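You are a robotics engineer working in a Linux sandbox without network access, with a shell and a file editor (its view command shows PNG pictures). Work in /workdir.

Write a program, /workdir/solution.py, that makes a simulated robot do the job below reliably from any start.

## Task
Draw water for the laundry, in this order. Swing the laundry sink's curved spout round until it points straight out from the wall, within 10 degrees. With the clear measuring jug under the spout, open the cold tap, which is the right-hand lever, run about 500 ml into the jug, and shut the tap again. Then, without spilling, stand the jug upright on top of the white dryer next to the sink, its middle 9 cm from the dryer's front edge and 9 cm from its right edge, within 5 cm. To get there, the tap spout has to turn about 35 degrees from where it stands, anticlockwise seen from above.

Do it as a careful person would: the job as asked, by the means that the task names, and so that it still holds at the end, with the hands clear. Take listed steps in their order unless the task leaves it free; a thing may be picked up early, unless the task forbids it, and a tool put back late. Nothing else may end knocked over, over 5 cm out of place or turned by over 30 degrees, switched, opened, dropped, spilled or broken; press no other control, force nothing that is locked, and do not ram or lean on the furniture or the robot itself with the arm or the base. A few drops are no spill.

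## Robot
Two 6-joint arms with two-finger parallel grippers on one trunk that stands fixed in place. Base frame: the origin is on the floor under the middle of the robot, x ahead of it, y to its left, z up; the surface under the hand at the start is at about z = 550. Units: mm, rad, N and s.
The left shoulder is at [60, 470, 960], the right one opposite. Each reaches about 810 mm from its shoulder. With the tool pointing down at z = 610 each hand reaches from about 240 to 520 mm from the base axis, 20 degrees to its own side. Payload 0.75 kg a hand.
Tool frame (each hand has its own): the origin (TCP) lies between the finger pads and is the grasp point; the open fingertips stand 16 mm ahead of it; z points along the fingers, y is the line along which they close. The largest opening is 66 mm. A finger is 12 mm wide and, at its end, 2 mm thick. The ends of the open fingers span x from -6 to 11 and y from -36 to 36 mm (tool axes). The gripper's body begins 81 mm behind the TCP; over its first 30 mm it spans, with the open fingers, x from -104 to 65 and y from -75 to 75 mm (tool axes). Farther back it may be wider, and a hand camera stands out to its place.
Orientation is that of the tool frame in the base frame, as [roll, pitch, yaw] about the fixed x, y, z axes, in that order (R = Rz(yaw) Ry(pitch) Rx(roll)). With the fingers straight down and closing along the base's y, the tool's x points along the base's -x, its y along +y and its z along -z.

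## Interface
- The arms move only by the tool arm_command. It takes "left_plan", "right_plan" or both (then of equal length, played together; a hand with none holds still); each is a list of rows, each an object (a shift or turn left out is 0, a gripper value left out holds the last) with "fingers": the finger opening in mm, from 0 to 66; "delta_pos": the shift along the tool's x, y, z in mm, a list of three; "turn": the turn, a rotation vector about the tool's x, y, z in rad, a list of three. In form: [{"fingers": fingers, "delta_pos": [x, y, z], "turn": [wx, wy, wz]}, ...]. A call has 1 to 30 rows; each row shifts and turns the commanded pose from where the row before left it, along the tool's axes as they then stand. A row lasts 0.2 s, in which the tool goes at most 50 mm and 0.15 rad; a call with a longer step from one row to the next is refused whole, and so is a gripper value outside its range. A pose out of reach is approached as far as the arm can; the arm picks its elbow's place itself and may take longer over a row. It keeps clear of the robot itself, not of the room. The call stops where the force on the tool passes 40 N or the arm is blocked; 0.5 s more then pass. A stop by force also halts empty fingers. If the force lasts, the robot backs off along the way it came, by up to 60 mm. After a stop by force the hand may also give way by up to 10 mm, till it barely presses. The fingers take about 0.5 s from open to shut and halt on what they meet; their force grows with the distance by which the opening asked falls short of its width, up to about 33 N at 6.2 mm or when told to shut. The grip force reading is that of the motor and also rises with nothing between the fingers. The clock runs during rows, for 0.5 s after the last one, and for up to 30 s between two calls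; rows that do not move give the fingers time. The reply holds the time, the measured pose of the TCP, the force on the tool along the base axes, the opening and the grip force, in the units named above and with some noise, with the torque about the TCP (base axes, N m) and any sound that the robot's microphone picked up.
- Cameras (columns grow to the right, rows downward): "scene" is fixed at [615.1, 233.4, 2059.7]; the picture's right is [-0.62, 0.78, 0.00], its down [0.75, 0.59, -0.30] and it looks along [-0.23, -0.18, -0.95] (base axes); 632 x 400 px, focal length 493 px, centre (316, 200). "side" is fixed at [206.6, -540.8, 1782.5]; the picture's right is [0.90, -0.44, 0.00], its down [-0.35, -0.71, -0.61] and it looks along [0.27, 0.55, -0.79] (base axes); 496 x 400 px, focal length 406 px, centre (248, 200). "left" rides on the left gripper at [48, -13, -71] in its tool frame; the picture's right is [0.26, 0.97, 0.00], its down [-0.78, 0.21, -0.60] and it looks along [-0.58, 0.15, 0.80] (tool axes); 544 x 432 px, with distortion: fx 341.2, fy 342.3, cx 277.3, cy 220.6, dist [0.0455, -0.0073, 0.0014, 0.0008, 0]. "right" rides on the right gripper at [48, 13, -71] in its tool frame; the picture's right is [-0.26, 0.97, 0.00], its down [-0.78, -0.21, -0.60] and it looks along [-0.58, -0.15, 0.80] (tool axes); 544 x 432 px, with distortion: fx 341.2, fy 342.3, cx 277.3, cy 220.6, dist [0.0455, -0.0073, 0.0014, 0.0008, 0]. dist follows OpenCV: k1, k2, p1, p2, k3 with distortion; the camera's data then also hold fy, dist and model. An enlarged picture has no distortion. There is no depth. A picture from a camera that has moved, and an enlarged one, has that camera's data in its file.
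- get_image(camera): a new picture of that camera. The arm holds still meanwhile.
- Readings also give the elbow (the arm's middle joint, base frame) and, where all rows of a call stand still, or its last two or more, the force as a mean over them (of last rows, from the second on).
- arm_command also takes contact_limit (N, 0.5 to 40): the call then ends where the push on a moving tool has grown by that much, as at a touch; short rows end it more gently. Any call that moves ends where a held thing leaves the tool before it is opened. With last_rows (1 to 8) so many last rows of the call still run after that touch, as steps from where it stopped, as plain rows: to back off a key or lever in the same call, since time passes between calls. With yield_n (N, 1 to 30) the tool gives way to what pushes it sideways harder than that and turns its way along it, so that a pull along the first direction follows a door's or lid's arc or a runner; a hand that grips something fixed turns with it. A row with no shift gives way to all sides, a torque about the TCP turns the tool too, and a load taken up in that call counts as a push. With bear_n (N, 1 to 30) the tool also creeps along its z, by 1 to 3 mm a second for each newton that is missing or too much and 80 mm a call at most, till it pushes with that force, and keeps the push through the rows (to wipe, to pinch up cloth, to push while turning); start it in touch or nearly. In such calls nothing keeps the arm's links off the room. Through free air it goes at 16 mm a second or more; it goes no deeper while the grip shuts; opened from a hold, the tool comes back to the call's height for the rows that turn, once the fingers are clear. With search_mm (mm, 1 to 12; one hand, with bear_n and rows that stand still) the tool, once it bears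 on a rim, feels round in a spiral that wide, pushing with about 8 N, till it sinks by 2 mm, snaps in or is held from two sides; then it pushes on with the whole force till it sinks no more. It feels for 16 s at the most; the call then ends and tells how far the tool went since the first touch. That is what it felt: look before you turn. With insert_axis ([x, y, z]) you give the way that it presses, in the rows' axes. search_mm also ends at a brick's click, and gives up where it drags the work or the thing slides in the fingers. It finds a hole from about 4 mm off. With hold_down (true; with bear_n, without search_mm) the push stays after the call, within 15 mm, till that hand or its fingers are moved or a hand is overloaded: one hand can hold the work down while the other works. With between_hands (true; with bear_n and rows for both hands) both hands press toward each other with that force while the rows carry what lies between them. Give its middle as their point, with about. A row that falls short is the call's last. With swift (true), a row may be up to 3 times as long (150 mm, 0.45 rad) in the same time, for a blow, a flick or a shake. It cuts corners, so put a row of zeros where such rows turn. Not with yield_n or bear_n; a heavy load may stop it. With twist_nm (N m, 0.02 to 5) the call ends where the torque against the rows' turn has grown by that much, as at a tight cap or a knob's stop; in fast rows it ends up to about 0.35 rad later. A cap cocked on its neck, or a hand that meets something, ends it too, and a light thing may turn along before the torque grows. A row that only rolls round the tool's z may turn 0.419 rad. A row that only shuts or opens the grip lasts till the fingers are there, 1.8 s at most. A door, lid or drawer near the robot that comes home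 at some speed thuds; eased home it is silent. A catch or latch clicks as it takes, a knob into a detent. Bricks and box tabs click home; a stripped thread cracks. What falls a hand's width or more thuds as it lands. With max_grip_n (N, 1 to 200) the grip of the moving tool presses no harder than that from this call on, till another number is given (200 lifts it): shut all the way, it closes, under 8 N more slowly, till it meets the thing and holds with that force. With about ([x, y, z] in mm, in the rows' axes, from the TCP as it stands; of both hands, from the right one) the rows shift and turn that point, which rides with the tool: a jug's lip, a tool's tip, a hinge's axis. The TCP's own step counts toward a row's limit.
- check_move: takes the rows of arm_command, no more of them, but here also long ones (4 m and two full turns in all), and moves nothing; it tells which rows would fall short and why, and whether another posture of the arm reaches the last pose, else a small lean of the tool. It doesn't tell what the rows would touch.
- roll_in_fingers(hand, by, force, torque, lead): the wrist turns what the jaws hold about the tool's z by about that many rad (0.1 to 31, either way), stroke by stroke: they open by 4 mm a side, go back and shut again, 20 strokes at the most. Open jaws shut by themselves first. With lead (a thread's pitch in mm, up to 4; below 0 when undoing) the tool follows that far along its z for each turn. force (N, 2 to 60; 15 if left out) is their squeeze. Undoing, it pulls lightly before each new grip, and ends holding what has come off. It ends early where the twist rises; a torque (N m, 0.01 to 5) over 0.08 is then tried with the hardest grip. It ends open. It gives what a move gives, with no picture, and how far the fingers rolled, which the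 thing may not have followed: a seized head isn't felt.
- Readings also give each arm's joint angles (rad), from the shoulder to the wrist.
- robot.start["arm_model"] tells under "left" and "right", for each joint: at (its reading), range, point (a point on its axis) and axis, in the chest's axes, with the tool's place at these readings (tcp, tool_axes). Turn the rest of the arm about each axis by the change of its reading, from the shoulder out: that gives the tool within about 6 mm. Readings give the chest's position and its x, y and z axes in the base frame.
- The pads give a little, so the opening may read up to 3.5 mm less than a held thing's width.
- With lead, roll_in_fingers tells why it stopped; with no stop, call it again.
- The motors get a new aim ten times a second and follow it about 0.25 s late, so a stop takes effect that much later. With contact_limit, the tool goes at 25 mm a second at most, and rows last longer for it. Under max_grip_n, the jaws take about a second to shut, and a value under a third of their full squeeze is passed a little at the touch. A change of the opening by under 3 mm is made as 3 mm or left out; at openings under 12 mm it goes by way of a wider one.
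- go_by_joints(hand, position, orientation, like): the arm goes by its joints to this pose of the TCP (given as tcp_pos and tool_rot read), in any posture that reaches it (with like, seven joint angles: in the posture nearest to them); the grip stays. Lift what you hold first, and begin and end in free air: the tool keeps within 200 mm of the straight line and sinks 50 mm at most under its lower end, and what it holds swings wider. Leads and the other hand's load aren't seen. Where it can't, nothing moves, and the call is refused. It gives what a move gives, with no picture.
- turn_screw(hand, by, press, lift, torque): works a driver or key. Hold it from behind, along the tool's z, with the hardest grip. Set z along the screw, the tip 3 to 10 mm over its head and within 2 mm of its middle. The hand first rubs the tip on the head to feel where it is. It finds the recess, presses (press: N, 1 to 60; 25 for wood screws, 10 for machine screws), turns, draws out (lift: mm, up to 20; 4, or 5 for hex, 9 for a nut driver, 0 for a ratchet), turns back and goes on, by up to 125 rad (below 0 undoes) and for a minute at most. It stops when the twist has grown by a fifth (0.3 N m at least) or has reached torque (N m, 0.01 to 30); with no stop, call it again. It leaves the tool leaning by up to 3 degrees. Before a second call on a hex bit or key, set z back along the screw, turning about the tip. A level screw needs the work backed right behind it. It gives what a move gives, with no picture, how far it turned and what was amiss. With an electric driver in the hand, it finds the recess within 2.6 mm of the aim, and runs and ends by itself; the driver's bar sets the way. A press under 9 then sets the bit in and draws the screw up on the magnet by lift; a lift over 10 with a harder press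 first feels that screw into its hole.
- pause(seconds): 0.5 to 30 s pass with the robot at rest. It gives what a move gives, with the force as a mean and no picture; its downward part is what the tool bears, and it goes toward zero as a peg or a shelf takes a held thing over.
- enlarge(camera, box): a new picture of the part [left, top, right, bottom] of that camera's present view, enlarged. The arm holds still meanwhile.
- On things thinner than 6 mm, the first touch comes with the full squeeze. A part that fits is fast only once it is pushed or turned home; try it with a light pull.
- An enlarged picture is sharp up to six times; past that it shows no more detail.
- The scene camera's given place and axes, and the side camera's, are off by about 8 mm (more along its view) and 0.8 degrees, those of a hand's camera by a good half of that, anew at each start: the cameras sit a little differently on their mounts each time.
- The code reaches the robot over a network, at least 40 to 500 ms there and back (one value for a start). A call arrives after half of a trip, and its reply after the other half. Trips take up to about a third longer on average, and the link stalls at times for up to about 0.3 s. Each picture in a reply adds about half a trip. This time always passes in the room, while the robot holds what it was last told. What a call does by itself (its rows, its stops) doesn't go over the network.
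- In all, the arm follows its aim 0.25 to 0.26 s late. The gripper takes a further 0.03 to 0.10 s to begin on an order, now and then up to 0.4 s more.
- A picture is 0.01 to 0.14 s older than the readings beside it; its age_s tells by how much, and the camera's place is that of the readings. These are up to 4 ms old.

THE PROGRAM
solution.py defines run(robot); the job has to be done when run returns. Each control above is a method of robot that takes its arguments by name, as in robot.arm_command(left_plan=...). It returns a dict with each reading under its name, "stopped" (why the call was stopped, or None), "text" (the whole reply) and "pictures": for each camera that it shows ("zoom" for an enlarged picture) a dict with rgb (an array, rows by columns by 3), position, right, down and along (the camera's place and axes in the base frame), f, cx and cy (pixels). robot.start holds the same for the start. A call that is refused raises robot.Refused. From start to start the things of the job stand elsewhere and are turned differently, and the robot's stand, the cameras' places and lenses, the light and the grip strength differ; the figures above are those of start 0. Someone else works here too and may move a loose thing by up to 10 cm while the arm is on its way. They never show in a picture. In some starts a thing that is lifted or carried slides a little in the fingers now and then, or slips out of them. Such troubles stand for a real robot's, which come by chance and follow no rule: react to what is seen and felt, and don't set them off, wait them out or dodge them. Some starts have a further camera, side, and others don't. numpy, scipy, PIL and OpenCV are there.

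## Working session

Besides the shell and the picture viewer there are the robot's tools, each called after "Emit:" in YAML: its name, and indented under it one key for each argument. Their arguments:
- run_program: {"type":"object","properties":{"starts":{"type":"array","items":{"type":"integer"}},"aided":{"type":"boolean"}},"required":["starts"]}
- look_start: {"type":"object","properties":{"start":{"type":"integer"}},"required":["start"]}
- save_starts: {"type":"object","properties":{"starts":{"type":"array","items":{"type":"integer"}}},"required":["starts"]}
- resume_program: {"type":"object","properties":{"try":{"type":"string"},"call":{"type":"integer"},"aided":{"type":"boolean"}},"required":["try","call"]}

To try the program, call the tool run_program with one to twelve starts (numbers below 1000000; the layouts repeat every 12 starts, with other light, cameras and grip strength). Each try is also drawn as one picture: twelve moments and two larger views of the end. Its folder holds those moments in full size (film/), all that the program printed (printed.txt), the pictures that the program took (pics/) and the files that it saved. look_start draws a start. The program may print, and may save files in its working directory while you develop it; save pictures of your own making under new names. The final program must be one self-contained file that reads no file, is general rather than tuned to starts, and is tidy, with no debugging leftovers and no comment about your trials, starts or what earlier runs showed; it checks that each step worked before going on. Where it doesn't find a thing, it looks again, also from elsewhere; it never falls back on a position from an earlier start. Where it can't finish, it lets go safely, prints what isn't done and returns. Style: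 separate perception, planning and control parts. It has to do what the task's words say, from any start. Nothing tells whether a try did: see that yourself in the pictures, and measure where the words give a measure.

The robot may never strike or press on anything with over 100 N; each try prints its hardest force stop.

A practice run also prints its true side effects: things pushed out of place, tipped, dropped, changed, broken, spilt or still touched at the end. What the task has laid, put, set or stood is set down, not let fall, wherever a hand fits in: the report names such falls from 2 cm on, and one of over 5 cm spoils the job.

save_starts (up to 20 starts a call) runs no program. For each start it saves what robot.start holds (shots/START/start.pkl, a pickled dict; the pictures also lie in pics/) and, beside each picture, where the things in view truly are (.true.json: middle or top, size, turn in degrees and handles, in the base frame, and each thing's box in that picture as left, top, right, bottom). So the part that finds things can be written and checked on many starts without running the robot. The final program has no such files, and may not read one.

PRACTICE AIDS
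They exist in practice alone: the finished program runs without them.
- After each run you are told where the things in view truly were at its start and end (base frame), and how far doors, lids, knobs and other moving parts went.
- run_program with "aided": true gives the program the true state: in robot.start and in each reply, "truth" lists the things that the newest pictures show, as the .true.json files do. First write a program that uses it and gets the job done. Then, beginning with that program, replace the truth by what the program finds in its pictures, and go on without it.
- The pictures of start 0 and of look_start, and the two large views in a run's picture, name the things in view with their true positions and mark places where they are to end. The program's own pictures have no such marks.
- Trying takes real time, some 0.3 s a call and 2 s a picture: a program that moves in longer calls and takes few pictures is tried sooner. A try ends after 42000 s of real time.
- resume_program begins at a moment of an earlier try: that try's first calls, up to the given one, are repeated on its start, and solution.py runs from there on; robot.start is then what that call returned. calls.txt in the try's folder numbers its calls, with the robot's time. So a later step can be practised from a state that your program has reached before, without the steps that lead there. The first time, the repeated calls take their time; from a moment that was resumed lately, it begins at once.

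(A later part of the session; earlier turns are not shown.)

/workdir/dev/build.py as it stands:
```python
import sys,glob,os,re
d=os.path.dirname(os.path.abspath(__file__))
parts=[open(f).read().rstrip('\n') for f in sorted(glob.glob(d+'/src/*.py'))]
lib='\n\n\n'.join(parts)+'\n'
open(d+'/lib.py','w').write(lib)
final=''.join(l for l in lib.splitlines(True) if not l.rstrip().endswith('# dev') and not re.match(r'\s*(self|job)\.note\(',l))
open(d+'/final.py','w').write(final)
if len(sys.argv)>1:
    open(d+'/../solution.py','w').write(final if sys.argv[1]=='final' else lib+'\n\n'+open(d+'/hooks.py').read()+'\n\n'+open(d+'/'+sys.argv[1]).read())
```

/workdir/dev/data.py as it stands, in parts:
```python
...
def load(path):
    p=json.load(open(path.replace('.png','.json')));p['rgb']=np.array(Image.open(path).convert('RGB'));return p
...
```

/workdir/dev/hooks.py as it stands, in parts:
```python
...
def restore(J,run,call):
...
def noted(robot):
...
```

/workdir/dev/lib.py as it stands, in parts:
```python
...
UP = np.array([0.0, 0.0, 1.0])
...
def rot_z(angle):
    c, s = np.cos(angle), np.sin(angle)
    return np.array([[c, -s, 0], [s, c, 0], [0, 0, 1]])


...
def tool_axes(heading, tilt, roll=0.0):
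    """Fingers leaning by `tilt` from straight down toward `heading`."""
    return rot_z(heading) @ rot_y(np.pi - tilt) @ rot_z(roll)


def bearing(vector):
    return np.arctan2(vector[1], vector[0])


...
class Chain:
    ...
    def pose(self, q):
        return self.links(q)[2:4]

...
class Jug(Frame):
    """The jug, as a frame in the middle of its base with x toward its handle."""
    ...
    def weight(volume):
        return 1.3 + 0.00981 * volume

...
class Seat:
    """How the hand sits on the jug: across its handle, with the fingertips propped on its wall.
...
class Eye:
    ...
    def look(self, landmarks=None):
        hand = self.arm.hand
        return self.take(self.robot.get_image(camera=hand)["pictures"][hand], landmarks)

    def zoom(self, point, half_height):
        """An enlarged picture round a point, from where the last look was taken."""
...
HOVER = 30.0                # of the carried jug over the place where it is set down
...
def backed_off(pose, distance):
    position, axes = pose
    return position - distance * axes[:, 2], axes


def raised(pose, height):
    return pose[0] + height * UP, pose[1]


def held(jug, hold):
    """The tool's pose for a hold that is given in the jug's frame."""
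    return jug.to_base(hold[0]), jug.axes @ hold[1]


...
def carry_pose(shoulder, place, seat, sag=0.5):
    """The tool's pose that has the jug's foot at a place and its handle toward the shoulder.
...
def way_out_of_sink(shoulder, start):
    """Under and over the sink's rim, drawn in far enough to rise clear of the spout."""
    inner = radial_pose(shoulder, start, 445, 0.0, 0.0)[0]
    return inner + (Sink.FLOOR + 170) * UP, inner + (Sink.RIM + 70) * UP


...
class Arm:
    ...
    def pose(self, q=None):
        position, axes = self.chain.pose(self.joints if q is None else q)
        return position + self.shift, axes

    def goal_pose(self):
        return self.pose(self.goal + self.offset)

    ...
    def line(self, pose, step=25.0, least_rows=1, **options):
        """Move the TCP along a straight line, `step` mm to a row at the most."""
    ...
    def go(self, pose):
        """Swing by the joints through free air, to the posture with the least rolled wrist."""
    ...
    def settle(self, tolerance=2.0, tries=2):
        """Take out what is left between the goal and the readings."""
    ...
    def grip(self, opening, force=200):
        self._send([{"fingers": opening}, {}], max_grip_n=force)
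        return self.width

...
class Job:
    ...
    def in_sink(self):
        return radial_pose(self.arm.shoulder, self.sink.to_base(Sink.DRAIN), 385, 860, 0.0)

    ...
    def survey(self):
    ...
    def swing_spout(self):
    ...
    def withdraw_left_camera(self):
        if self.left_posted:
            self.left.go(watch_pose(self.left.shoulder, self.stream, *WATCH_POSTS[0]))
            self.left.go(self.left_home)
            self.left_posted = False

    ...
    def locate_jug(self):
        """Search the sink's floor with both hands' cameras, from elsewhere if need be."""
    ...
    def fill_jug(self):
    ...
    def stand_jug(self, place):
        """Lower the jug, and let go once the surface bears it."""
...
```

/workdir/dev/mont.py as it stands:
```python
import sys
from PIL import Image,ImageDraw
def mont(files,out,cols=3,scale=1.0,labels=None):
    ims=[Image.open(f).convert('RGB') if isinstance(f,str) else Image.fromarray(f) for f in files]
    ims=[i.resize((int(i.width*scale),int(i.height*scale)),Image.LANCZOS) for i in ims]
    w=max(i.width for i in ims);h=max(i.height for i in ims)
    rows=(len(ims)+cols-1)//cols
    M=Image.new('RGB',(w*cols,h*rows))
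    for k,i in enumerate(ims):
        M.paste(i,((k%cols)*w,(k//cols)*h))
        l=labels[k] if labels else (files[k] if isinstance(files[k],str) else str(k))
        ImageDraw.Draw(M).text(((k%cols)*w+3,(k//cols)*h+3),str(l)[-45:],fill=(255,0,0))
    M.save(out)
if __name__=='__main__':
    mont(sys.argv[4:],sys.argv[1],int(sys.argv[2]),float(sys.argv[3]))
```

View /workdir/dev/m.png

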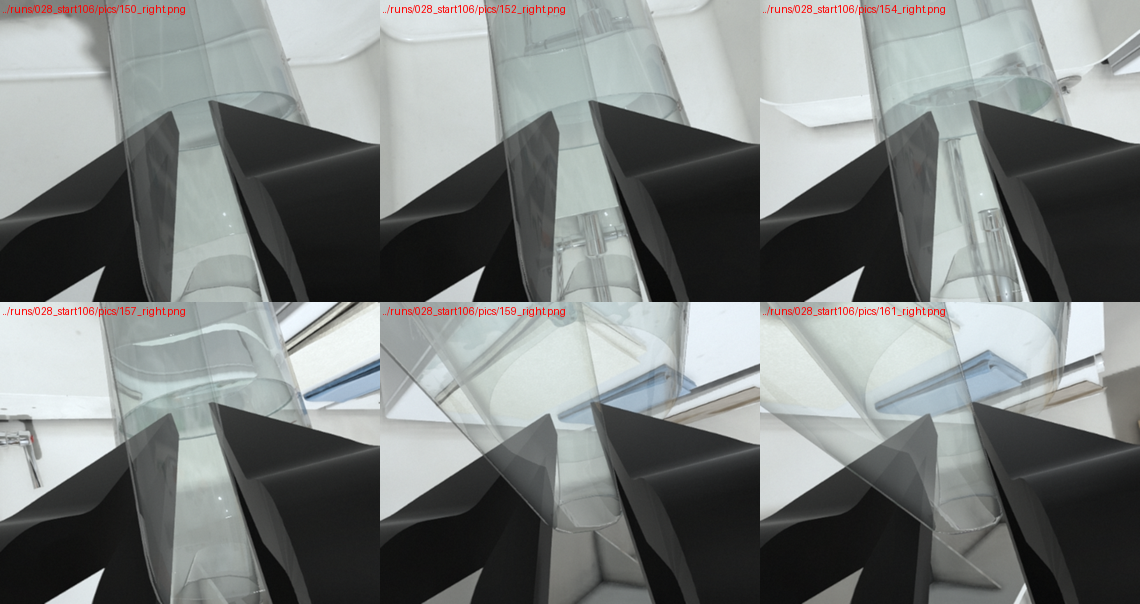

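```bash
cd /workdir; sed -n '104,118p' runs/028_start106/calls.txt | tr '\n' ';'; echo; cat > dev/x_exp.py <<'E'
def run(robot):
    P=_json.load(open('/workdir/dev/exp.json'))
    r,J=noted(robot); restore(J,P['run'],P['state']); J.note=lambda *a:None
    arm=J.arm; J.left_eye.look(J.sink.landmarks)
    seat=Seat(radians(P['tilt']),P['height']); pose=held(J.jug,seat.hold)
    def true():
        t=r.truth['measuring jug']; p,R=arm.pose(); c=(np.array(t['centre'])-p)@R; h=(np.array(t['handles'][0])-p)@R
        return np.degrees(np.arctan2(c[0]-h[0],c[2]-h[2]))+84.6,h,t
    def say(k):
        a,h,t=true(); print(f"{k} t={arm.clock:.1f} seat {a:.1f} handle {h} tilt {t['tilt']} foot {t['foot_top_z'][0]} w={arm.width} F={arm.force.round()} e={arm.pose()[0]-arm.goal_pose()[0]}")
    arm.go(backed_off(pose,75)); r.get_image(camera='right')
    arm.line(backed_off(pose,12),15); arm.settle(); say('near')
    arm.line(pose,6); say('at'); arm.grip(0); say('grip'); r.get_image(camera='right'); J.left_eye.zoom(J.jug.origin+110*UP,130)
    J.withdraw_left_camera()
    arm.weight=Jug.weight(J.volume); arm.weight_at=(45*UP-seat.hold[0])@seat.hold[1]
    arm.line(raised(pose,40),4); say('lift'); r.get_image(camera='right')
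    def cp(place):
        axes=rot_z(bearing(arm.shoulder-place)); return place+axes@seat.hold[0],axes@seat.hold[1]
    low,high=way_out_of_sink(arm.shoulder,J.jug.origin)
    arm.line(cp(low)); say('low'); last=true()[:2]; t0=arm.clock; i=0
    while arm.clock-t0<P['time']:
        i+=1; arm.line(cp(low+[0,40*np.sin(i*np.pi/3),20*np.cos(i*np.pi/3)-20]),15)
        a,h,t=true()
        if abs(a-last[0])>1.8 or np.linalg.norm(h-last[1])>4: say('SLID'); last=a,h; r.get_image(camera='right')
        if t['tilt']>35: break
    say('end')
E
echo '{"run":"028_start106","state":116,"tilt":30,"height":57,"time":70}' > dev/exp.json; python3 dev/build.py x_exp.py
```

```text
104 119.4 s arm_command;105 122.1 s go_by_joints;106 123.6 s arm_command;107 125.0 s go_by_joints;108 125.2 s get_image;109 125.6 s enlarge;110 126.0 s enlarge;111 127.7 s get_image;112 128.1 s enlarge;113 128.4 s enlarge;114 129.7 s enlarge;115 130.0 s enlarge;116 130.4 s enlarge;117 133.2 s go_by_joints;118 133.5 s enlarge;
```

Emit:
resume_program:
  try: "028_start106"
  call: 107
  aided: true

```text
start 106: the program ran to its end; ended at 217 s after 73 calls; force stops 0; side effects: measuring jug is still touched; picture: runs/029_start106/film.png
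truly, at the start (base frame, mm): tap spout middle [733.0, -275.0, 1130.0], turned to -35.0 degrees (shut 0.0, open 60.0); measuring jug middle [593.0, -353.0, 622.0], turned -90.0 degrees; tumble dryer top top [535.0, 360.0, 850.0], turned -90.0 degrees; hand towel middle [552.0, 498.0, 861.0], its own corners [[401.0, 600.0, 853.0], [399.0, 593.0, 859.0], [396.0, 585.0, 864.0], [415.0, 599.0, 870.0]], 26% lying open; tumble dryer water tank middle [318.0, 548.0, 768.0], slid to 0.0 (shut 0.0, open 200.0); tumble dryer program dial middle [236.0, 365.0, 776.0], turned to 0.0 degrees (shut 0.0, open 315.0)
truly, at the end (base frame, mm): tap spout middle [719.0, -320.0, 1130.0], turned to 0.3 degrees (shut 0.0, open 60.0); measuring jug middle [477.0, -353.0, 769.0], turned -164.0 degrees; tumble dryer top top [535.0, 360.0, 850.0], turned -90.0 degrees; cold tap middle [797.0, -384.0, 931.0], turned to -0.0 degrees (shut 0.0, open 85.0); hot tap middle [797.0, -256.0, 931.0], turned to 0.0 degrees (shut 0.0, open 85.0); hand towel middle [552.0, 498.0, 861.0], its own corners [[401.0, 600.0, 853.0], [399.0, 593.0, 859.0], [396.0, 585.0, 864.0], [415.0, 599.0, 870.0]], 26% lying open; tumble dryer water tank middle [318.0, 548.0, 768.0], slid to 0.0 (shut 0.0, open 200.0); tumble dryer program dial middle [236.0, 365.0, 776.0], turned to 0.0 degrees (shut 0.0, open 315.0)
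truly, parts that move: tap spout turns from 0 (shut) to 60 (open) degrees: -35 at the start, -36.2 to 0.3 on the way, 0.3 at the end; tumble dryer water tank slides from 0 (shut) to 200 (open) mm: 0 at the start, 0 to 0 on the way, 0 at the end; tumble dryer program dial turns from 0 (shut) to 315 (open) degrees: 0 at the start, 0 to 0 on the way, 0 at the end; hot tap turns from 0 (shut) to 85 (open) degrees: 0 at the start, 0 to 0 on the way, 0 at the end; cold tap turns from 0 (shut) to 85 (open) degrees: 0 at the start, 0 to 28.3 on the way, -0 at the end
near t=131.8 seat 30.2 handle [ 35.3   1.1 -16.7] tilt 0 foot 550.0 w=66.0 F=[-3. -1. -4.] e=[ 1.8 -0.7  0.9]
at t=133.2 seat 30.4 handle [ 34.8   0.7 -28.4] tilt 0 foot 550.0 w=66.0 F=[-7. -3. 11.] e=[ 1.2 -0.6  1. ]
grip t=134.7 seat 30.1 handle [ 31.5  -2.1 -28. ] tilt 0 foot 550.0 w=12.3 F=[-8. -4. 10.] e=[ 1.2 -0.4 -0.5]
lift t=142.2 seat 29.5 handle [ 30.9  -1.9 -27.2] tilt 1 foot 575.0 w=12.3 F=[ 11.   3. -25.] e=[ -8.8  -1.9 -13. ]
low t=145.0 seat 29.8 handle [ 29.8  -1.2 -27.3] tilt 1 foot 713.0 w=12.3 F=[ 13.   1. -19.] e=[-3.2 -3.6 -5.4]
SLID t=152.8 seat 32.2 handle [ 29.4  -0.5 -25.7] tilt 3 foot 705.0 w=12.9 F=[ -3.  -1. -20.] e=[-1.9 -1.7 -5.1]
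SLID t=164.8 seat 34.4 handle [ 30.3  -0.9 -23.5] tilt 6 foot 658.0 w=13.2 F=[4. 4. 2.] e=[-2.2 -1.6 -3.6]
SLID t=184.6 seat 37.2 handle [ 29.5  -0.6 -22.6] tilt 8 foot 690.0 w=13.5 F=[ -4.  -1. -20.] e=[-2.3 -0.1 -3.3]
SLID t=216.1 seat 41.2 handle [ 28.4  -0.5 -21.5] tilt 12 foot 680.0 w=14.1 F=[ -4.  -1. -19.] e=[-3.7 -0.6 -3.7]
end t=216.1 seat 41.2 handle [ 28.4  -0.5 -21.5] tilt 12 foot 680.0 w=14.1 F=[ -4.  -1. -19.] e=[-3.7 -0.6 -3.7]
```

```bash
cd /workdir/dev; ls ../runs/029_start106/pics | grep png | tr '\n' ' '; python3 mont.py m.png 3 0.7 $(ls ../runs/029_start106/pics/*.png | grep -v "/000_" | tail -8 | head -4) $(ls ../runs/029_start106/pics/*.png | tail -1) $(ls ../runs/029_start106/film/* | tail -1); echo '{"run":"028_start106","state":116,"tilt":45,"height":82,"time":70}' > exp.json
```

```text
129_left.png 131_right.png 138_right.png 139_zoom.png 144_right.png 153_right.png 165_right.png 183_right.png 210_right.png 
```

View /workdir/dev/m.png

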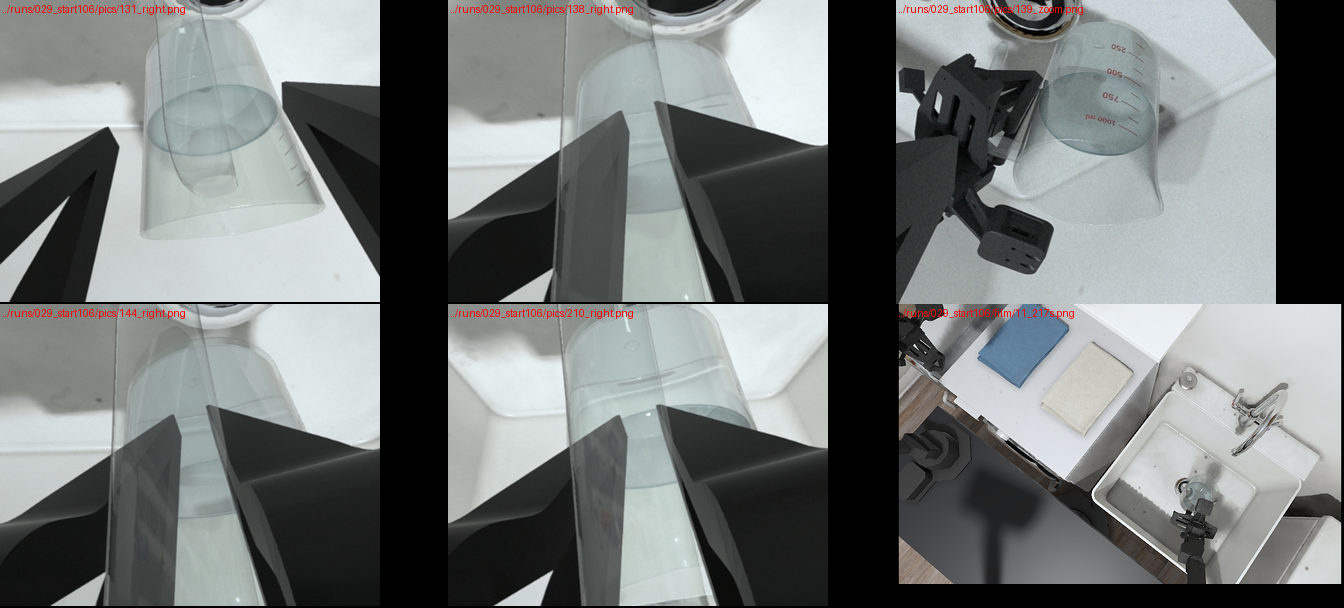

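Emit:
resume_program:
  try: "028_start106"
  call: 107
  aided: true

```text
start 106: the program ran to its end; ended at 216 s after 70 calls; force stops 0; side effects: measuring jug is still touched; picture: runs/030_start106/film.png
truly, at the start (base frame, mm): tap spout middle [733.0, -275.0, 1130.0], turned to -35.0 degrees (shut 0.0, open 60.0); measuring jug middle [593.0, -353.0, 622.0], turned -90.0 degrees; tumble dryer top top [535.0, 360.0, 850.0], turned -90.0 degrees; hand towel middle [552.0, 498.0, 861.0], its own corners [[401.0, 600.0, 853.0], [399.0, 593.0, 859.0], [396.0, 585.0, 864.0], [415.0, 599.0, 870.0]], 26% lying open; tumble dryer water tank middle [318.0, 548.0, 768.0], slid to 0.0 (shut 0.0, open 200.0); tumble dryer program dial middle [236.0, 365.0, 776.0], turned to 0.0 degrees (shut 0.0, open 315.0)
truly, at the end (base frame, mm): tap spout middle [719.0, -320.0, 1130.0], turned to 0.3 degrees (shut 0.0, open 60.0); measuring jug middle [479.0, -323.0, 777.0], turned -160.0 degrees; tumble dryer top top [535.0, 360.0, 850.0], turned -90.0 degrees; cold tap middle [797.0, -384.0, 931.0], turned to -0.0 degrees (shut 0.0, open 85.0); hot tap middle [797.0, -256.0, 931.0], turned to 0.0 degrees (shut 0.0, open 85.0); hand towel middle [552.0, 498.0, 861.0], its own corners [[401.0, 600.0, 853.0], [399.0, 593.0, 859.0], [396.0, 585.0, 864.0], [415.0, 599.0, 870.0]], 26% lying open; tumble dryer water tank middle [318.0, 548.0, 768.0], slid to 0.0 (shut 0.0, open 200.0); tumble dryer program dial middle [236.0, 365.0, 776.0], turned to 0.0 degrees (shut 0.0, open 315.0)
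truly, parts that move: tap spout turns from 0 (shut) to 60 (open) degrees: -35 at the start, -35 to 0.3 on the way, 0.3 at the end; tumble dryer water tank slides from 0 (shut) to 200 (open) mm: 0 at the start, 0 to 0 on the way, 0 at the end; tumble dryer program dial turns from 0 (shut) to 315 (open) degrees: 0 at the start, 0 to 0 on the way, 0 at the end; cold tap turns from 0 (shut) to 85 (open) degrees: -0 at the start, -0 to -0 on the way, -0 at the end; hot tap turns from 0 (shut) to 85 (open) degrees: 0 at the start, 0 to 0 on the way, 0 at the end
near t=132.2 seat 45.3 handle [35.6  0.  -3.8] tilt 0 foot 550.0 w=66.0 F=[  8.   2. -13.] e=[-1.7 -1.7 -0.3]
at t=133.6 seat 45.1 handle [ 36.1   1.  -16.4] tilt 0 foot 550.0 w=66.0 F=[-11.  -2.  10.] e=[-0.7 -2.2 -0.5]
grip t=135.1 seat 45.1 handle [ 35.   -1.1 -16.8] tilt 0 foot 550.0 w=14.1 F=[-9. -2.  9.] e=[-0.9 -1.4 -1.5]
lift t=142.4 seat 45.4 handle [ 34.8  -1.2 -16.1] tilt 2 foot 571.0 w=14.1 F=[  9.   4. -25.] e=[-11.4  -2.1 -14.4]
low t=145.0 seat 44.7 handle [ 33.5  -0.7 -16.5] tilt 1 foot 711.0 w=14.1 F=[ 11.   1. -22.] e=[-4.6 -4.  -7. ]
end t=216.1 seat 45.4 handle [ 32.5  -0.8 -15.6] tilt 1 foot 703.0 w=14.1 F=[-9. -5.  4.] e=[-1.5 -3.9 -5.8]
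```

```bash
cd /workdir; cat > dev/x_exp.py <<'E'
def run(robot):
    P=_json.load(open('/workdir/dev/exp.json'))
    r,J=noted(robot); arm=J.arm; J.survey(); J.swing_spout(); J.fill_jug(); out=open('exp.txt','w')
    def true():
        t=r.truth['measuring jug']; p,R=arm.pose(); c=(np.array(t['centre'])-p)@R; h=(np.array(t['handles'][0])-p)@R
        a=np.arctan2(c[0]-h[0],c[2]-h[2])+radians(84.6); tips=np.array([13.5,0,72])+tool_axes(np.pi,a)@(np.array([0,0,16])-c)
        return np.degrees(a),tips,t
    def say(k):
        a,tips,t=true(); print(f"{k} #{r.n-1} t={arm.clock:.1f} seat {a:.1f} tips {tips[0]:.1f} {tips[2]:.1f} tilt {t['tilt']} foot {t['foot_top_z'][0]} w={arm.width} ez={(arm.pose()[0]-arm.goal_pose()[0])[2]:.1f}",file=out,flush=True)
    for tilt,height,time in P:
        seat=Seat(radians(tilt),height); pose=held(J.jug,seat.hold)
        arm.go(backed_off(pose,75)); arm.line(backed_off(pose,12),15); arm.settle()
        arm.line(pose,6); say(f'at{tilt}'); arm.grip(0); say('grip')
        J.withdraw_left_camera()
        arm.weight=Jug.weight(J.volume); arm.weight_at=(45*UP-seat.hold[0])@seat.hold[1]
        arm.line(raised(pose,40),4); J.eye.look(); say('lift')
        def cp(place):
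            axes=rot_z(bearing(arm.shoulder-place)); return place+axes@seat.hold[0],axes@seat.hold[1]
        low,high=way_out_of_sink(arm.shoulder,J.jug.origin)
        arm.line(cp(low)); J.eye.look(); say('low'); last=true()[0]; t0=arm.clock; i=0
        while arm.clock-t0<time:
            i+=1; arm.line(cp(low+[0,40*np.sin(i*np.pi/3),20*np.cos(i*np.pi/3)-20]),15)
            a,h,t=true()
            if abs(a-last)>1.5: J.eye.look(); say('SLID'); last=a
            else: say('.')
            if t['tilt']>35: return
        a,tips,t=true(); J.seat=Seat(radians(a),tips[2]); arm.line(carry_pose(arm.shoulder,J.jug.origin+HOVER*UP,J.seat,0)); J.stand_jug(J.jug.origin); say('stood')
        arm.go(J.in_sink()); J.jug=J.locate_jug()
E
echo '[[30,57,45],[35,62,45],[45,82,40]]' > dev/exp.json; python3 dev/build.py x_exp.py
```

```text
(no output)
```

Emit:
run_program:
  starts: [106,111,6]
  aided: true

```text
start 106: the program ran to its end; ended at 373 s after 294 calls; force stops 0; side effects: none; picture: runs/031_start106/film.png
truly, at the start (base frame, mm): tap spout middle [733.0, -275.0, 1130.0], turned to -35.0 degrees (shut 0.0, open 60.0); measuring jug middle [593.0, -353.0, 622.0], turned -90.0 degrees; tumble dryer top top [535.0, 360.0, 850.0], turned -90.0 degrees; hand towel middle [552.0, 498.0, 861.0], its own corners [[401.0, 600.0, 853.0], [399.0, 593.0, 859.0], [396.0, 585.0, 864.0], [415.0, 599.0, 870.0]], 26% lying open; tumble dryer water tank middle [318.0, 548.0, 768.0], slid to 0.0 (shut 0.0, open 200.0); tumble dryer program dial middle [236.0, 365.0, 776.0], turned to 0.0 degrees (shut 0.0, open 315.0)
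truly, at the end (base frame, mm): tap spout middle [719.0, -321.0, 1130.0], turned to 0.3 degrees (shut 0.0, open 60.0); measuring jug middle [617.0, -310.0, 622.0], turned -163.0 degrees; tumble dryer top top [535.0, 360.0, 850.0], turned -90.0 degrees; hand towel middle [552.0, 198.0, 861.0], its own corners [[401.0, 300.0, 853.0], [399.0, 293.0, 859.0], [396.0, 285.0, 864.0], [415.0, 299.0, 870.0]], 26% lying open; cold tap middle [797.0, -384.0, 931.0], turned to -0.0 degrees (shut 0.0, open 85.0); plug middle [794.0, -74.0, 873.0], turned -90.0 degrees; hot tap middle [797.0, -256.0, 931.0], turned to 0.0 degrees (shut 0.0, open 85.0)
truly, parts that move: tap spout turns from 0 (shut) to 60 (open) degrees: -35 at the start, -35.9 to 0.3 on the way, 0.3 at the end; tumble dryer water tank slides from 0 (shut) to 200 (open) mm: 0 at the start, 0 to 0 on the way, 0 at the end; tumble dryer program dial turns from 0 (shut) to 315 (open) degrees: 0 at the start, 0 to 0 on the way, 0 at the end; tumble dryer start button slides from 0 (shut) to 2 (open) mm: -0 at the start, -0 to -0 on the way, -0 at the end; hot tap turns from 0 (shut) to 85 (open) degrees: 0 at the start, 0 to 0 on the way, 0 at the end; cold tap turns from 0 (shut) to 85 (open) degrees: 0 at the start, 0 to 30.8 on the way, -0 at the end

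start 111: the program ran to its end; ended at 322 s after 283 calls; force stops 0; side effects: measuring jug tipped; measuring jug is still touched; picture: runs/031_start111/film.png
truly, at the start (base frame, mm): tap spout middle [733.0, -175.0, 1130.0], turned to -35.0 degrees (shut 0.0, open 60.0); measuring jug middle [573.0, -189.0, 622.0], turned 89.0 degrees; tumble dryer top top [535.0, 460.0, 850.0], turned -90.0 degrees; tumble dryer program dial middle [236.0, 465.0, 776.0], turned to 0.0 degrees (shut 0.0, open 315.0); lint roller middle [614.0, 320.0, 1446.0], turned -96.0 degrees; hand towel middle [552.0, 599.0, 861.0], its own corners [[401.0, 700.0, 853.0], [399.0, 693.0, 859.0], [396.0, 685.0, 864.0], [415.0, 699.0, 870.0]], 26% lying open
truly, at the end (base frame, mm): tap spout middle [719.0, -221.0, 1130.0], turned to 0.4 degrees (shut 0.0, open 60.0); measuring jug middle [432.0, -337.0, 702.0], turned -159.0 degrees; tumble dryer top top [535.0, 460.0, 850.0], turned -90.0 degrees; cold tap middle [797.0, -284.0, 931.0], turned to -0.0 degrees (shut 0.0, open 85.0); tumble dryer program dial middle [236.0, 465.0, 776.0], turned to 0.0 degrees (shut 0.0, open 315.0); hand towel middle [552.0, 599.0, 861.0], its own corners [[401.0, 700.0, 853.0], [399.0, 693.0, 859.0], [396.0, 685.0, 864.0], [415.0, 699.0, 870.0]], 26% lying open
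truly, parts that move: tap spout turns from 0 (shut) to 60 (open) degrees: -35 at the start, -35.5 to 0.4 on the way, 0.4 at the end; tumble dryer program dial turns from 0 (shut) to 315 (open) degrees: 0 at the start, 0 to 0 on the way, 0 at the end; hot tap turns from 0 (shut) to 85 (open) degrees: 0 at the start, 0 to 0 on the way, 0 at the end; cold tap turns from 0 (shut) to 85 (open) degrees: 0 at the start, 0 to 28.8 on the way, -0 at the end

start 6: the program ran to its end; ended at 352 s after 309 calls; force stops 1, the hardest at 40 N; side effects: none; picture: runs/031_start6/film.png
truly, at the start (base frame, mm): tap spout middle [733.0, -225.0, 1130.0], turned to -35.0 degrees (shut 0.0, open 60.0); measuring jug middle [593.0, -264.0, 622.0], turned 91.0 degrees; tumble dryer top top [535.0, 410.0, 850.0], turned -90.0 degrees; hand towel middle [552.0, 549.0, 861.0], its own corners [[401.0, 650.0, 853.0], [399.0, 643.0, 859.0], [396.0, 635.0, 864.0], [415.0, 649.0, 870.0]], 26% lying open; tumble dryer program dial middle [236.0, 415.0, 776.0], turned to 0.0 degrees (shut 0.0, open 315.0); tumble dryer water tank middle [318.0, 598.0, 768.0], slid to 0.0 (shut 0.0, open 200.0)
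truly, at the end (base frame, mm): tap spout middle [719.0, -271.0, 1130.0], turned to 0.7 degrees (shut 0.0, open 60.0); measuring jug middle [605.0, -275.0, 622.0], turned -161.0 degrees; tumble dryer top top [535.0, 410.0, 850.0], turned -90.0 degrees; hand towel middle [552.0, 249.0, 861.0], its own corners [[401.0, 350.0, 853.0], [399.0, 343.0, 859.0], [396.0, 335.0, 864.0], [415.0, 349.0, 870.0]], 26% lying open; plug middle [794.0, -84.0, 873.0], turned -90.0 degrees; cold tap middle [797.0, -334.0, 931.0], turned to -0.0 degrees (shut 0.0, open 85.0); hot tap middle [797.0, -206.0, 931.0], turned to 0.0 degrees (shut 0.0, open 85.0)
truly, parts that move: tap spout turns from 0 (shut) to 60 (open) degrees: -35 at the start, -35.4 to 0.7 on the way, 0.7 at the end; tumble dryer program dial turns from 0 (shut) to 315 (open) degrees: 0 at the start, 0 to 0 on the way, 0 at the end; tumble dryer water tank slides from 0 (shut) to 200 (open) mm: 0 at the start, 0 to 0 on the way, 0 at the end; tumble dryer start button slides from 0 (shut) to 2 (open) mm: -0 at the start, -0 to -0 on the way, -0 at the end; hot tap turns from 0 (shut) to 85 (open) degrees: 0 at the start, 0 to 0 on the way, 0 at the end; cold tap turns from 0 (shut) to 85 (open) degrees: 0 at the start, 0 to 30.6 on the way, -0 at the end
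STOP 101 lever stopped in row 7 (right hand): the force on the tool passed its limit at 40 N (the readings are from after the stop); the commanded pose is now the measured one
```

```bash
cd /workdir; for d in runs/031*; do echo $d; grep -av "^\. " $d/exp.txt; done
```

```text
runs/031_start106
at30 #113 t=130.9 seat 30.5 tips 40.8 59.5 tilt 0 foot 550.0 w=66.0 ez=1.6
grip #114 t=132.4 seat 30.4 tips 45.2 57.2 tilt 0 foot 550.0 w=12.3 ez=-0.7
lift #118 t=138.9 seat 30.0 tips 46.4 56.5 tilt 0 foot 586.0 w=12.3 ez=-4.3
low #120 t=141.8 seat 30.1 tips 46.4 56.7 tilt 0 foot 721.0 w=12.3 ez=0.4
SLID #128 t=151.6 seat 33.9 tips 47.7 61.7 tilt 3 foot 705.0 w=12.9 ez=4.4
stood #160 t=196.8 seat 34.9 tips 95.5 125.9 tilt 0 foot 550.0 w=66.0 ez=-0.6
at35 #176 t=215.3 seat 35.2 tips 43.0 63.3 tilt 0 foot 550.0 w=66.0 ez=0.5
grip #177 t=216.8 seat 35.0 tips 45.4 61.2 tilt 0 foot 550.0 w=13.2 ez=-1.5
lift #181 t=223.3 seat 34.8 tips 45.6 61.0 tilt 0 foot 587.0 w=13.2 ez=-3.7
low #183 t=226.1 seat 35.0 tips 46.2 60.1 tilt 0 foot 723.0 w=13.2 ez=1.8
SLID #186 t=228.9 seat 38.9 tips 47.0 65.2 tilt 4 foot 683.0 w=14.1 ez=4.0
stood #224 t=282.1 seat 40.3 tips 101.7 124.6 tilt 0 foot 550.0 w=65.7 ez=-0.7
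at45 #240 t=301.2 seat 45.3 tips 45.5 83.1 tilt 0 foot 550.0 w=65.7 ez=0.2
grip #241 t=302.7 seat 45.3 tips 46.8 81.1 tilt 0 foot 550.0 w=14.1 ez=-1.7
lift #245 t=309.2 seat 44.9 tips 47.1 81.1 tilt 1 foot 586.0 w=14.1 ez=-3.6
low #247 t=311.9 seat 45.2 tips 46.9 80.1 tilt 0 foot 723.0 w=14.1 ez=0.7
stood #283 t=361.8 seat 45.6 tips 106.9 135.1 tilt 0 foot 550.0 w=65.7 ez=0.3
runs/031_start111
at30 #127 t=129.7 seat 31.2 tips 44.2 62.3 tilt 0 foot 550.0 w=66.0 ez=4.2
grip #128 t=131.1 seat 31.0 tips 51.1 61.4 tilt 0 foot 550.0 w=12.5 ez=3.2
lift #132 t=137.8 seat 30.8 tips 48.0 62.7 tilt 2 foot 584.0 w=12.5 ez=-0.4
low #134 t=140.7 seat 30.0 tips 48.7 58.1 tilt 3 foot 712.0 w=12.5 ez=-0.6
SLID #141 t=147.9 seat 34.0 tips 48.5 63.0 tilt 5 foot 705.0 w=13.4 ez=2.6
SLID #157 t=166.1 seat 36.6 tips 46.8 66.8 tilt 15 foot 634.0 w=13.6 ez=-2.3
SLID #173 t=184.8 seat 38.9 tips 49.8 68.1 tilt 10 foot 688.0 w=13.9 ez=0.9
stood #179 t=195.7 seat 26.4 tips 116.1 108.3 tilt 0 foot 550.0 w=65.6 ez=-12.3
at35 #195 t=212.6 seat 35.9 tips 43.9 67.0 tilt 0 foot 550.0 w=65.6 ez=4.0
grip #196 t=214.0 seat 35.2 tips 49.7 64.9 tilt 0 foot 550.0 w=13.2 ez=2.0
lift #200 t=220.5 seat 35.0 tips 48.7 65.7 tilt 1 foot 584.0 w=13.2 ez=-2.2
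low #202 t=222.9 seat 35.4 tips 45.1 64.2 tilt 0 foot 721.0 w=13.2 ez=2.8
SLID #228 t=252.8 seat 38.7 tips 48.1 67.6 tilt 3 foot 705.0 w=13.6 ez=5.8
stood #246 t=277.6 seat 39.1 tips 96.7 128.2 tilt 0 foot 550.0 w=66.0 ez=0.6
at45 #260 t=292.9 seat 45.0 tips 47.4 81.0 tilt 0 foot 550.0 w=66.0 ez=-1.8
grip #261 t=294.4 seat 44.9 tips 47.0 79.6 tilt 0 foot 550.0 w=14.3 ez=-3.2
lift #265 t=301.0 seat 45.3 tips 46.8 80.2 tilt 1 foot 582.0 w=14.3 ez=-8.1
low #267 t=303.4 seat 44.6 tips 45.7 79.5 tilt 0 foot 722.0 w=14.3 ez=0.3
SLID #283 t=321.5 seat 101.4 tips 58.1 122.1 tilt 56 foot 587.0 w=15.8 ez=2.0
runs/031_start6
at30 #121 t=120.7 seat 30.7 tips 36.4 60.8 tilt 0 foot 550.0 w=66.0 ez=2.9
grip #122 t=122.1 seat 30.3 tips 41.5 59.6 tilt 0 foot 550.0 w=12.5 ez=1.7
lift #126 t=128.4 seat 33.4 tips 42.1 63.6 tilt 4 foot 573.0 w=13.0 ez=-3.4
low #128 t=130.8 seat 38.2 tips 41.3 69.4 tilt 8 foot 698.0 w=13.6 ez=5.0
stood #171 t=184.9 seat 38.4 tips 91.6 130.7 tilt 0 foot 550.0 w=66.0 ez=2.2
at35 #187 t=201.2 seat 35.2 tips 40.2 63.2 tilt 0 foot 550.0 w=66.0 ez=0.4
grip #188 t=202.7 seat 35.2 tips 41.9 62.4 tilt 0 foot 550.0 w=13.2 ez=-0.5
lift #192 t=208.9 seat 35.0 tips 42.0 61.7 tilt 0 foot 584.0 w=13.2 ez=-6.0
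low #194 t=211.3 seat 34.8 tips 42.2 60.5 tilt 0 foot 721.0 w=13.2 ez=-0.7
stood #236 t=265.9 seat 34.9 tips 91.7 124.6 tilt 0 foot 550.0 w=65.9 ez=-0.5
at45 #252 t=282.5 seat 45.4 tips 40.9 84.7 tilt 0 foot 550.0 w=65.9 ez=1.8
grip #253 t=284.1 seat 45.1 tips 44.7 82.3 tilt 0 foot 550.0 w=14.5 ez=-0.6
lift #257 t=290.4 seat 46.4 tips 43.4 83.6 tilt 1 foot 584.0 w=14.3 ez=-2.5
low #259 t=292.8 seat 46.0 tips 42.5 83.4 tilt 1 foot 721.0 w=14.3 ez=2.5
stood #298 t=342.6 seat 46.8 tips 102.8 137.0 tilt 0 foot 550.0 w=65.9 ez=1.4
```

```bash
cd /workdir; ls dev dev/src; wc -l dev/src/*; cat dev/src/45_planning.py
```

```text
dev:
__pycache__
arm.py
brief.py
build.py
cam.py
data.py
dryers.py
exp.json
fake.py
fault.txt
final.py
final_v1.py
fitsink.py
hooks.py
ident.py
jug.pkl
kin.py
lib.py
m.png
m_left.png
m_right.png
m_scene.png
m_side.png
mont.py
reg.pkl
right2.png
scene2.png
seats.py
side2.png
sinkfit.pkl
src
src_v1
summ.py
t1.py
t10.py
t11.py
t12.py
t13.py
t14.py
t15.py
t16.py
t17.py
t18.py
t19.py
t2.py
t20.py
t21.py
t22.py
t23.py
t24.py
t25.py
t26.py
t27.py
t3.py
t4.py
t5.py
t6.py
t7.py
t8.py
t9.py
tilt.txt
vis.py
x_data.py
x_exp.py
x_fault.py
x_full.py
x_hold.py
x_hold2.py

dev/src:
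00_head.py
10_geometry.py
20_vision.py
30_things.py
40_eyes.py
45_planning.py
50_control.py
60_job.py
   15 dev/src/00_head.py
  135 dev/src/10_geometry.py
  206 dev/src/20_vision.py
  331 dev/src/30_things.py
  148 dev/src/40_eyes.py
  139 dev/src/45_planning.py
  153 dev/src/50_control.py
  478 dev/src/60_job.py
 1605 total
# --------------------------------------------------------------------------------------
# Planning
# --------------------------------------------------------------------------------------

HAND_BOX = np.vstack([grid([-104, 65], [-75, 75], [-81, -130]), grid([0], [-50, 50], [0])])
EASY_STRETCH, LADEN_STRETCH, MOST_STRETCH = 550.0, 560.0, 590.0     # shoulder to wrist
WATCH_POSTS = [(1300, 560, radians(15)), (1120, 570, radians(28)), (1160, 570, radians(22))]
DRYER_POSTS = [(425, 1130), (380, 1170), (455, 1090)]               # distance out, height
HOVER = 30.0                # of the carried jug over the place where it is set down


def radial_pose(shoulder, toward, distance, height, tilt):
    """A pose in the arm's own vertical plane, `distance` out on the way to a point."""
    heading = bearing(toward - shoulder)
    position = shoulder + distance * rot_z(heading)[:, 0]
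    return np.r_[position[:2], height], tool_axes(heading, tilt)


def distance_out(shoulder, point):
    return np.hypot(*(point - shoulder)[:2])


def drawn_in(shoulder, point, distance):
    return point + distance * unit((shoulder - point) * [1, 1, 0])


def backed_off(pose, distance):
    position, axes = pose
    return position - distance * axes[:, 2], axes


def raised(pose, height):
    return pose[0] + height * UP, pose[1]


def held(jug, hold):
    """The tool's pose for a hold that is given in the jug's frame."""
    return jug.to_base(hold[0]), jug.axes @ hold[1]


def watch_pose(shoulder, point, wrist_height, wrist_reach, tilt):
    """For the left camera: over the sink's side, short of the right hand's room."""
    reach = min(np.sqrt(wrist_reach ** 2 - (wrist_height - shoulder[2]) ** 2),
                distance_out(shoulder, point) - 400)
    return backed_off(radial_pose(shoulder, point, reach, wrist_height, tilt), -200)


def spout_pose(sink, angle):
    axes = tool_axes(sink.yaw + radians(8), radians(65))
    return backed_off((sink.spout_point(angle, 1098), axes), -4)


def lever_pose(shoulder, sink, angle):
    """From a little to the right, which keeps the hand out of the stream and the wrist bent."""
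    heading = bearing(sink.lever_point(0, 74) - shoulder) + radians(14)
    axes = tool_axes(heading, radians(80))
    return backed_off((sink.lever_point(angle, 74), axes), -5)


def press_pose(shoulder, sink, angle):
    """The tips of the nearly shut fingers against the front of the lever."""
    return backed_off(lever_pose(shoulder, sink, angle), FINGERTIP + 10)


def rim_hold(angle, side, lean):
    """A pinch on the jug's wall, `angle` round from the handle."""
    height = Jug.HEIGHT - 13
    slope = np.arctan2(Jug.TOP_RADIUS - Jug.FOOT_RADIUS, Jug.HEIGHT)
    axes = rot_z(angle) @ rot_y(slope) @ tool_axes(side * np.pi / 2, lean)
    return rot_z(angle) @ [Jug.radius(height) - Jug.WALL / 2, 0, height], axes


def jug_way(shoulder, jug, target, turn):
    """Places of the jug as it is moved and turned just over the sink's floor."""
    count = int(max(np.linalg.norm(target.origin - jug.origin) / 15, abs(turn) / radians(7))) + 2
    inward = unit((shoulder - target.origin) * [1, 1, 0]) * 30 * abs(turn) / np.pi
    return [Jug(*(jug.origin + (target.origin - jug.origin) * s + inward * np.sin(np.pi * s))[:2],
                jug.yaw + turn * s, jug.origin[2]) for s in np.linspace(0, 1, count)]


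def plan_shift(arm, sink, jug, target):
    """A rim hold and a way to bring the jug to its target, or as far round as the arm can."""
    def cost(hold, way):
        q, worst = None, 0.0
        poses = [held(place, hold) for place in way]
        for position, axes in [raised(poses[0], 60)] + poses:
            before, q = q, arm.chain.solve(position - arm.shift, axes, q)
            if q is None or q[4] < radians(20) or sink.clearance(HAND_BOX @ axes.T + position) < 12:
                return np.inf
            if before is not None and np.abs(q - before).max() > 1:
                return np.inf
            worst = max(worst, arm.chain.stretch(position - arm.shift, axes))
        return np.inf if worst > MOST_STRETCH else max(worst, EASY_STRETCH)

    angles = radians([40, 55, 70, 85, 100, 115, 130])
    choices = grid(np.r_[angles, -angles], [1, -1], radians([0, 10, -10, 20, -20, 30, -30]))
    for share in (1.0, 0.75, 0.5, 0.25, 0.0):
        way = jug_way(arm.shoulder, jug, target, share * wrap(target.yaw - jug.yaw))
        checked = way[:-1:3] + way[-1:]
        costs = [cost(rim_hold(angle, side, lean), checked)
                 + 25 * abs(lean) + 5 * abs(abs(angle) - 1.5) for angle, side, lean in choices]
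        if np.isfinite(min(costs)):
            return rim_hold(*choices[np.argmin(costs)]), way
    raise Failure("the jug stands where the hand cannot take it")


def carry_pose(shoulder, place, seat, sag=0.5):
    """The tool's pose that has the jug's foot at a place and its handle toward the shoulder.

    A jug that has slid hangs more safely if it keeps a share `sag` of that slide as a lean.
    """
    lean = sag * max(seat.tilt - Seat.TILT, 0.0)
    axes = rot_z(bearing(shoulder - place)) @ rot_y(-lean)
    return place + Jug.FOOT_RADIUS * np.sin(lean) * UP + axes @ seat.hold[0], axes @ seat.hold[1]


def choose_spot(arm, view, dryer):
    """The asked place on the dryer, or the nearest that is well clear and in easy reach."""
    offsets = grid(span(30, 2.0), span(30, 2.0), [0.0])
    offsets = offsets[np.linalg.norm(offsets, axis=1) <= 30]
    spots = dryer.asked_spot() + offsets
    poses = [carry_pose(arm.shoulder, spot, Seat()) for spot in spots]
    stretch = np.array([arm.chain.stretch(position - arm.shift, axes) for position, axes in poses])
    return spots[np.argmin(np.linalg.norm(offsets, axis=1)
                           + 3 * np.maximum(stretch - LADEN_STRETCH, 0)
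                           + 3000 * clutter(view, spots, Jug.FOOT_RADIUS + 20))]


def way_out_of_sink(shoulder, start):
    """Under and over the sink's rim, drawn in far enough to rise clear of the spout."""
    inner = radial_pose(shoulder, start, 445, 0.0, 0.0)[0]
    return inner + (Sink.FLOOR + 170) * UP, inner + (Sink.RIM + 70) * UP


def way_to_spot(shoulder, start, spot):
    """High over the sink's rim, then lower as the arm stretches out."""
    end = drawn_in(shoulder, spot, 7) + HOVER * UP
    return [np.r_[(start + (end - start) * share)[:2], height]
            for share, height in ((0.4, start[2]), (0.8, start[2] - 12), (1.0, end[2]))]
```

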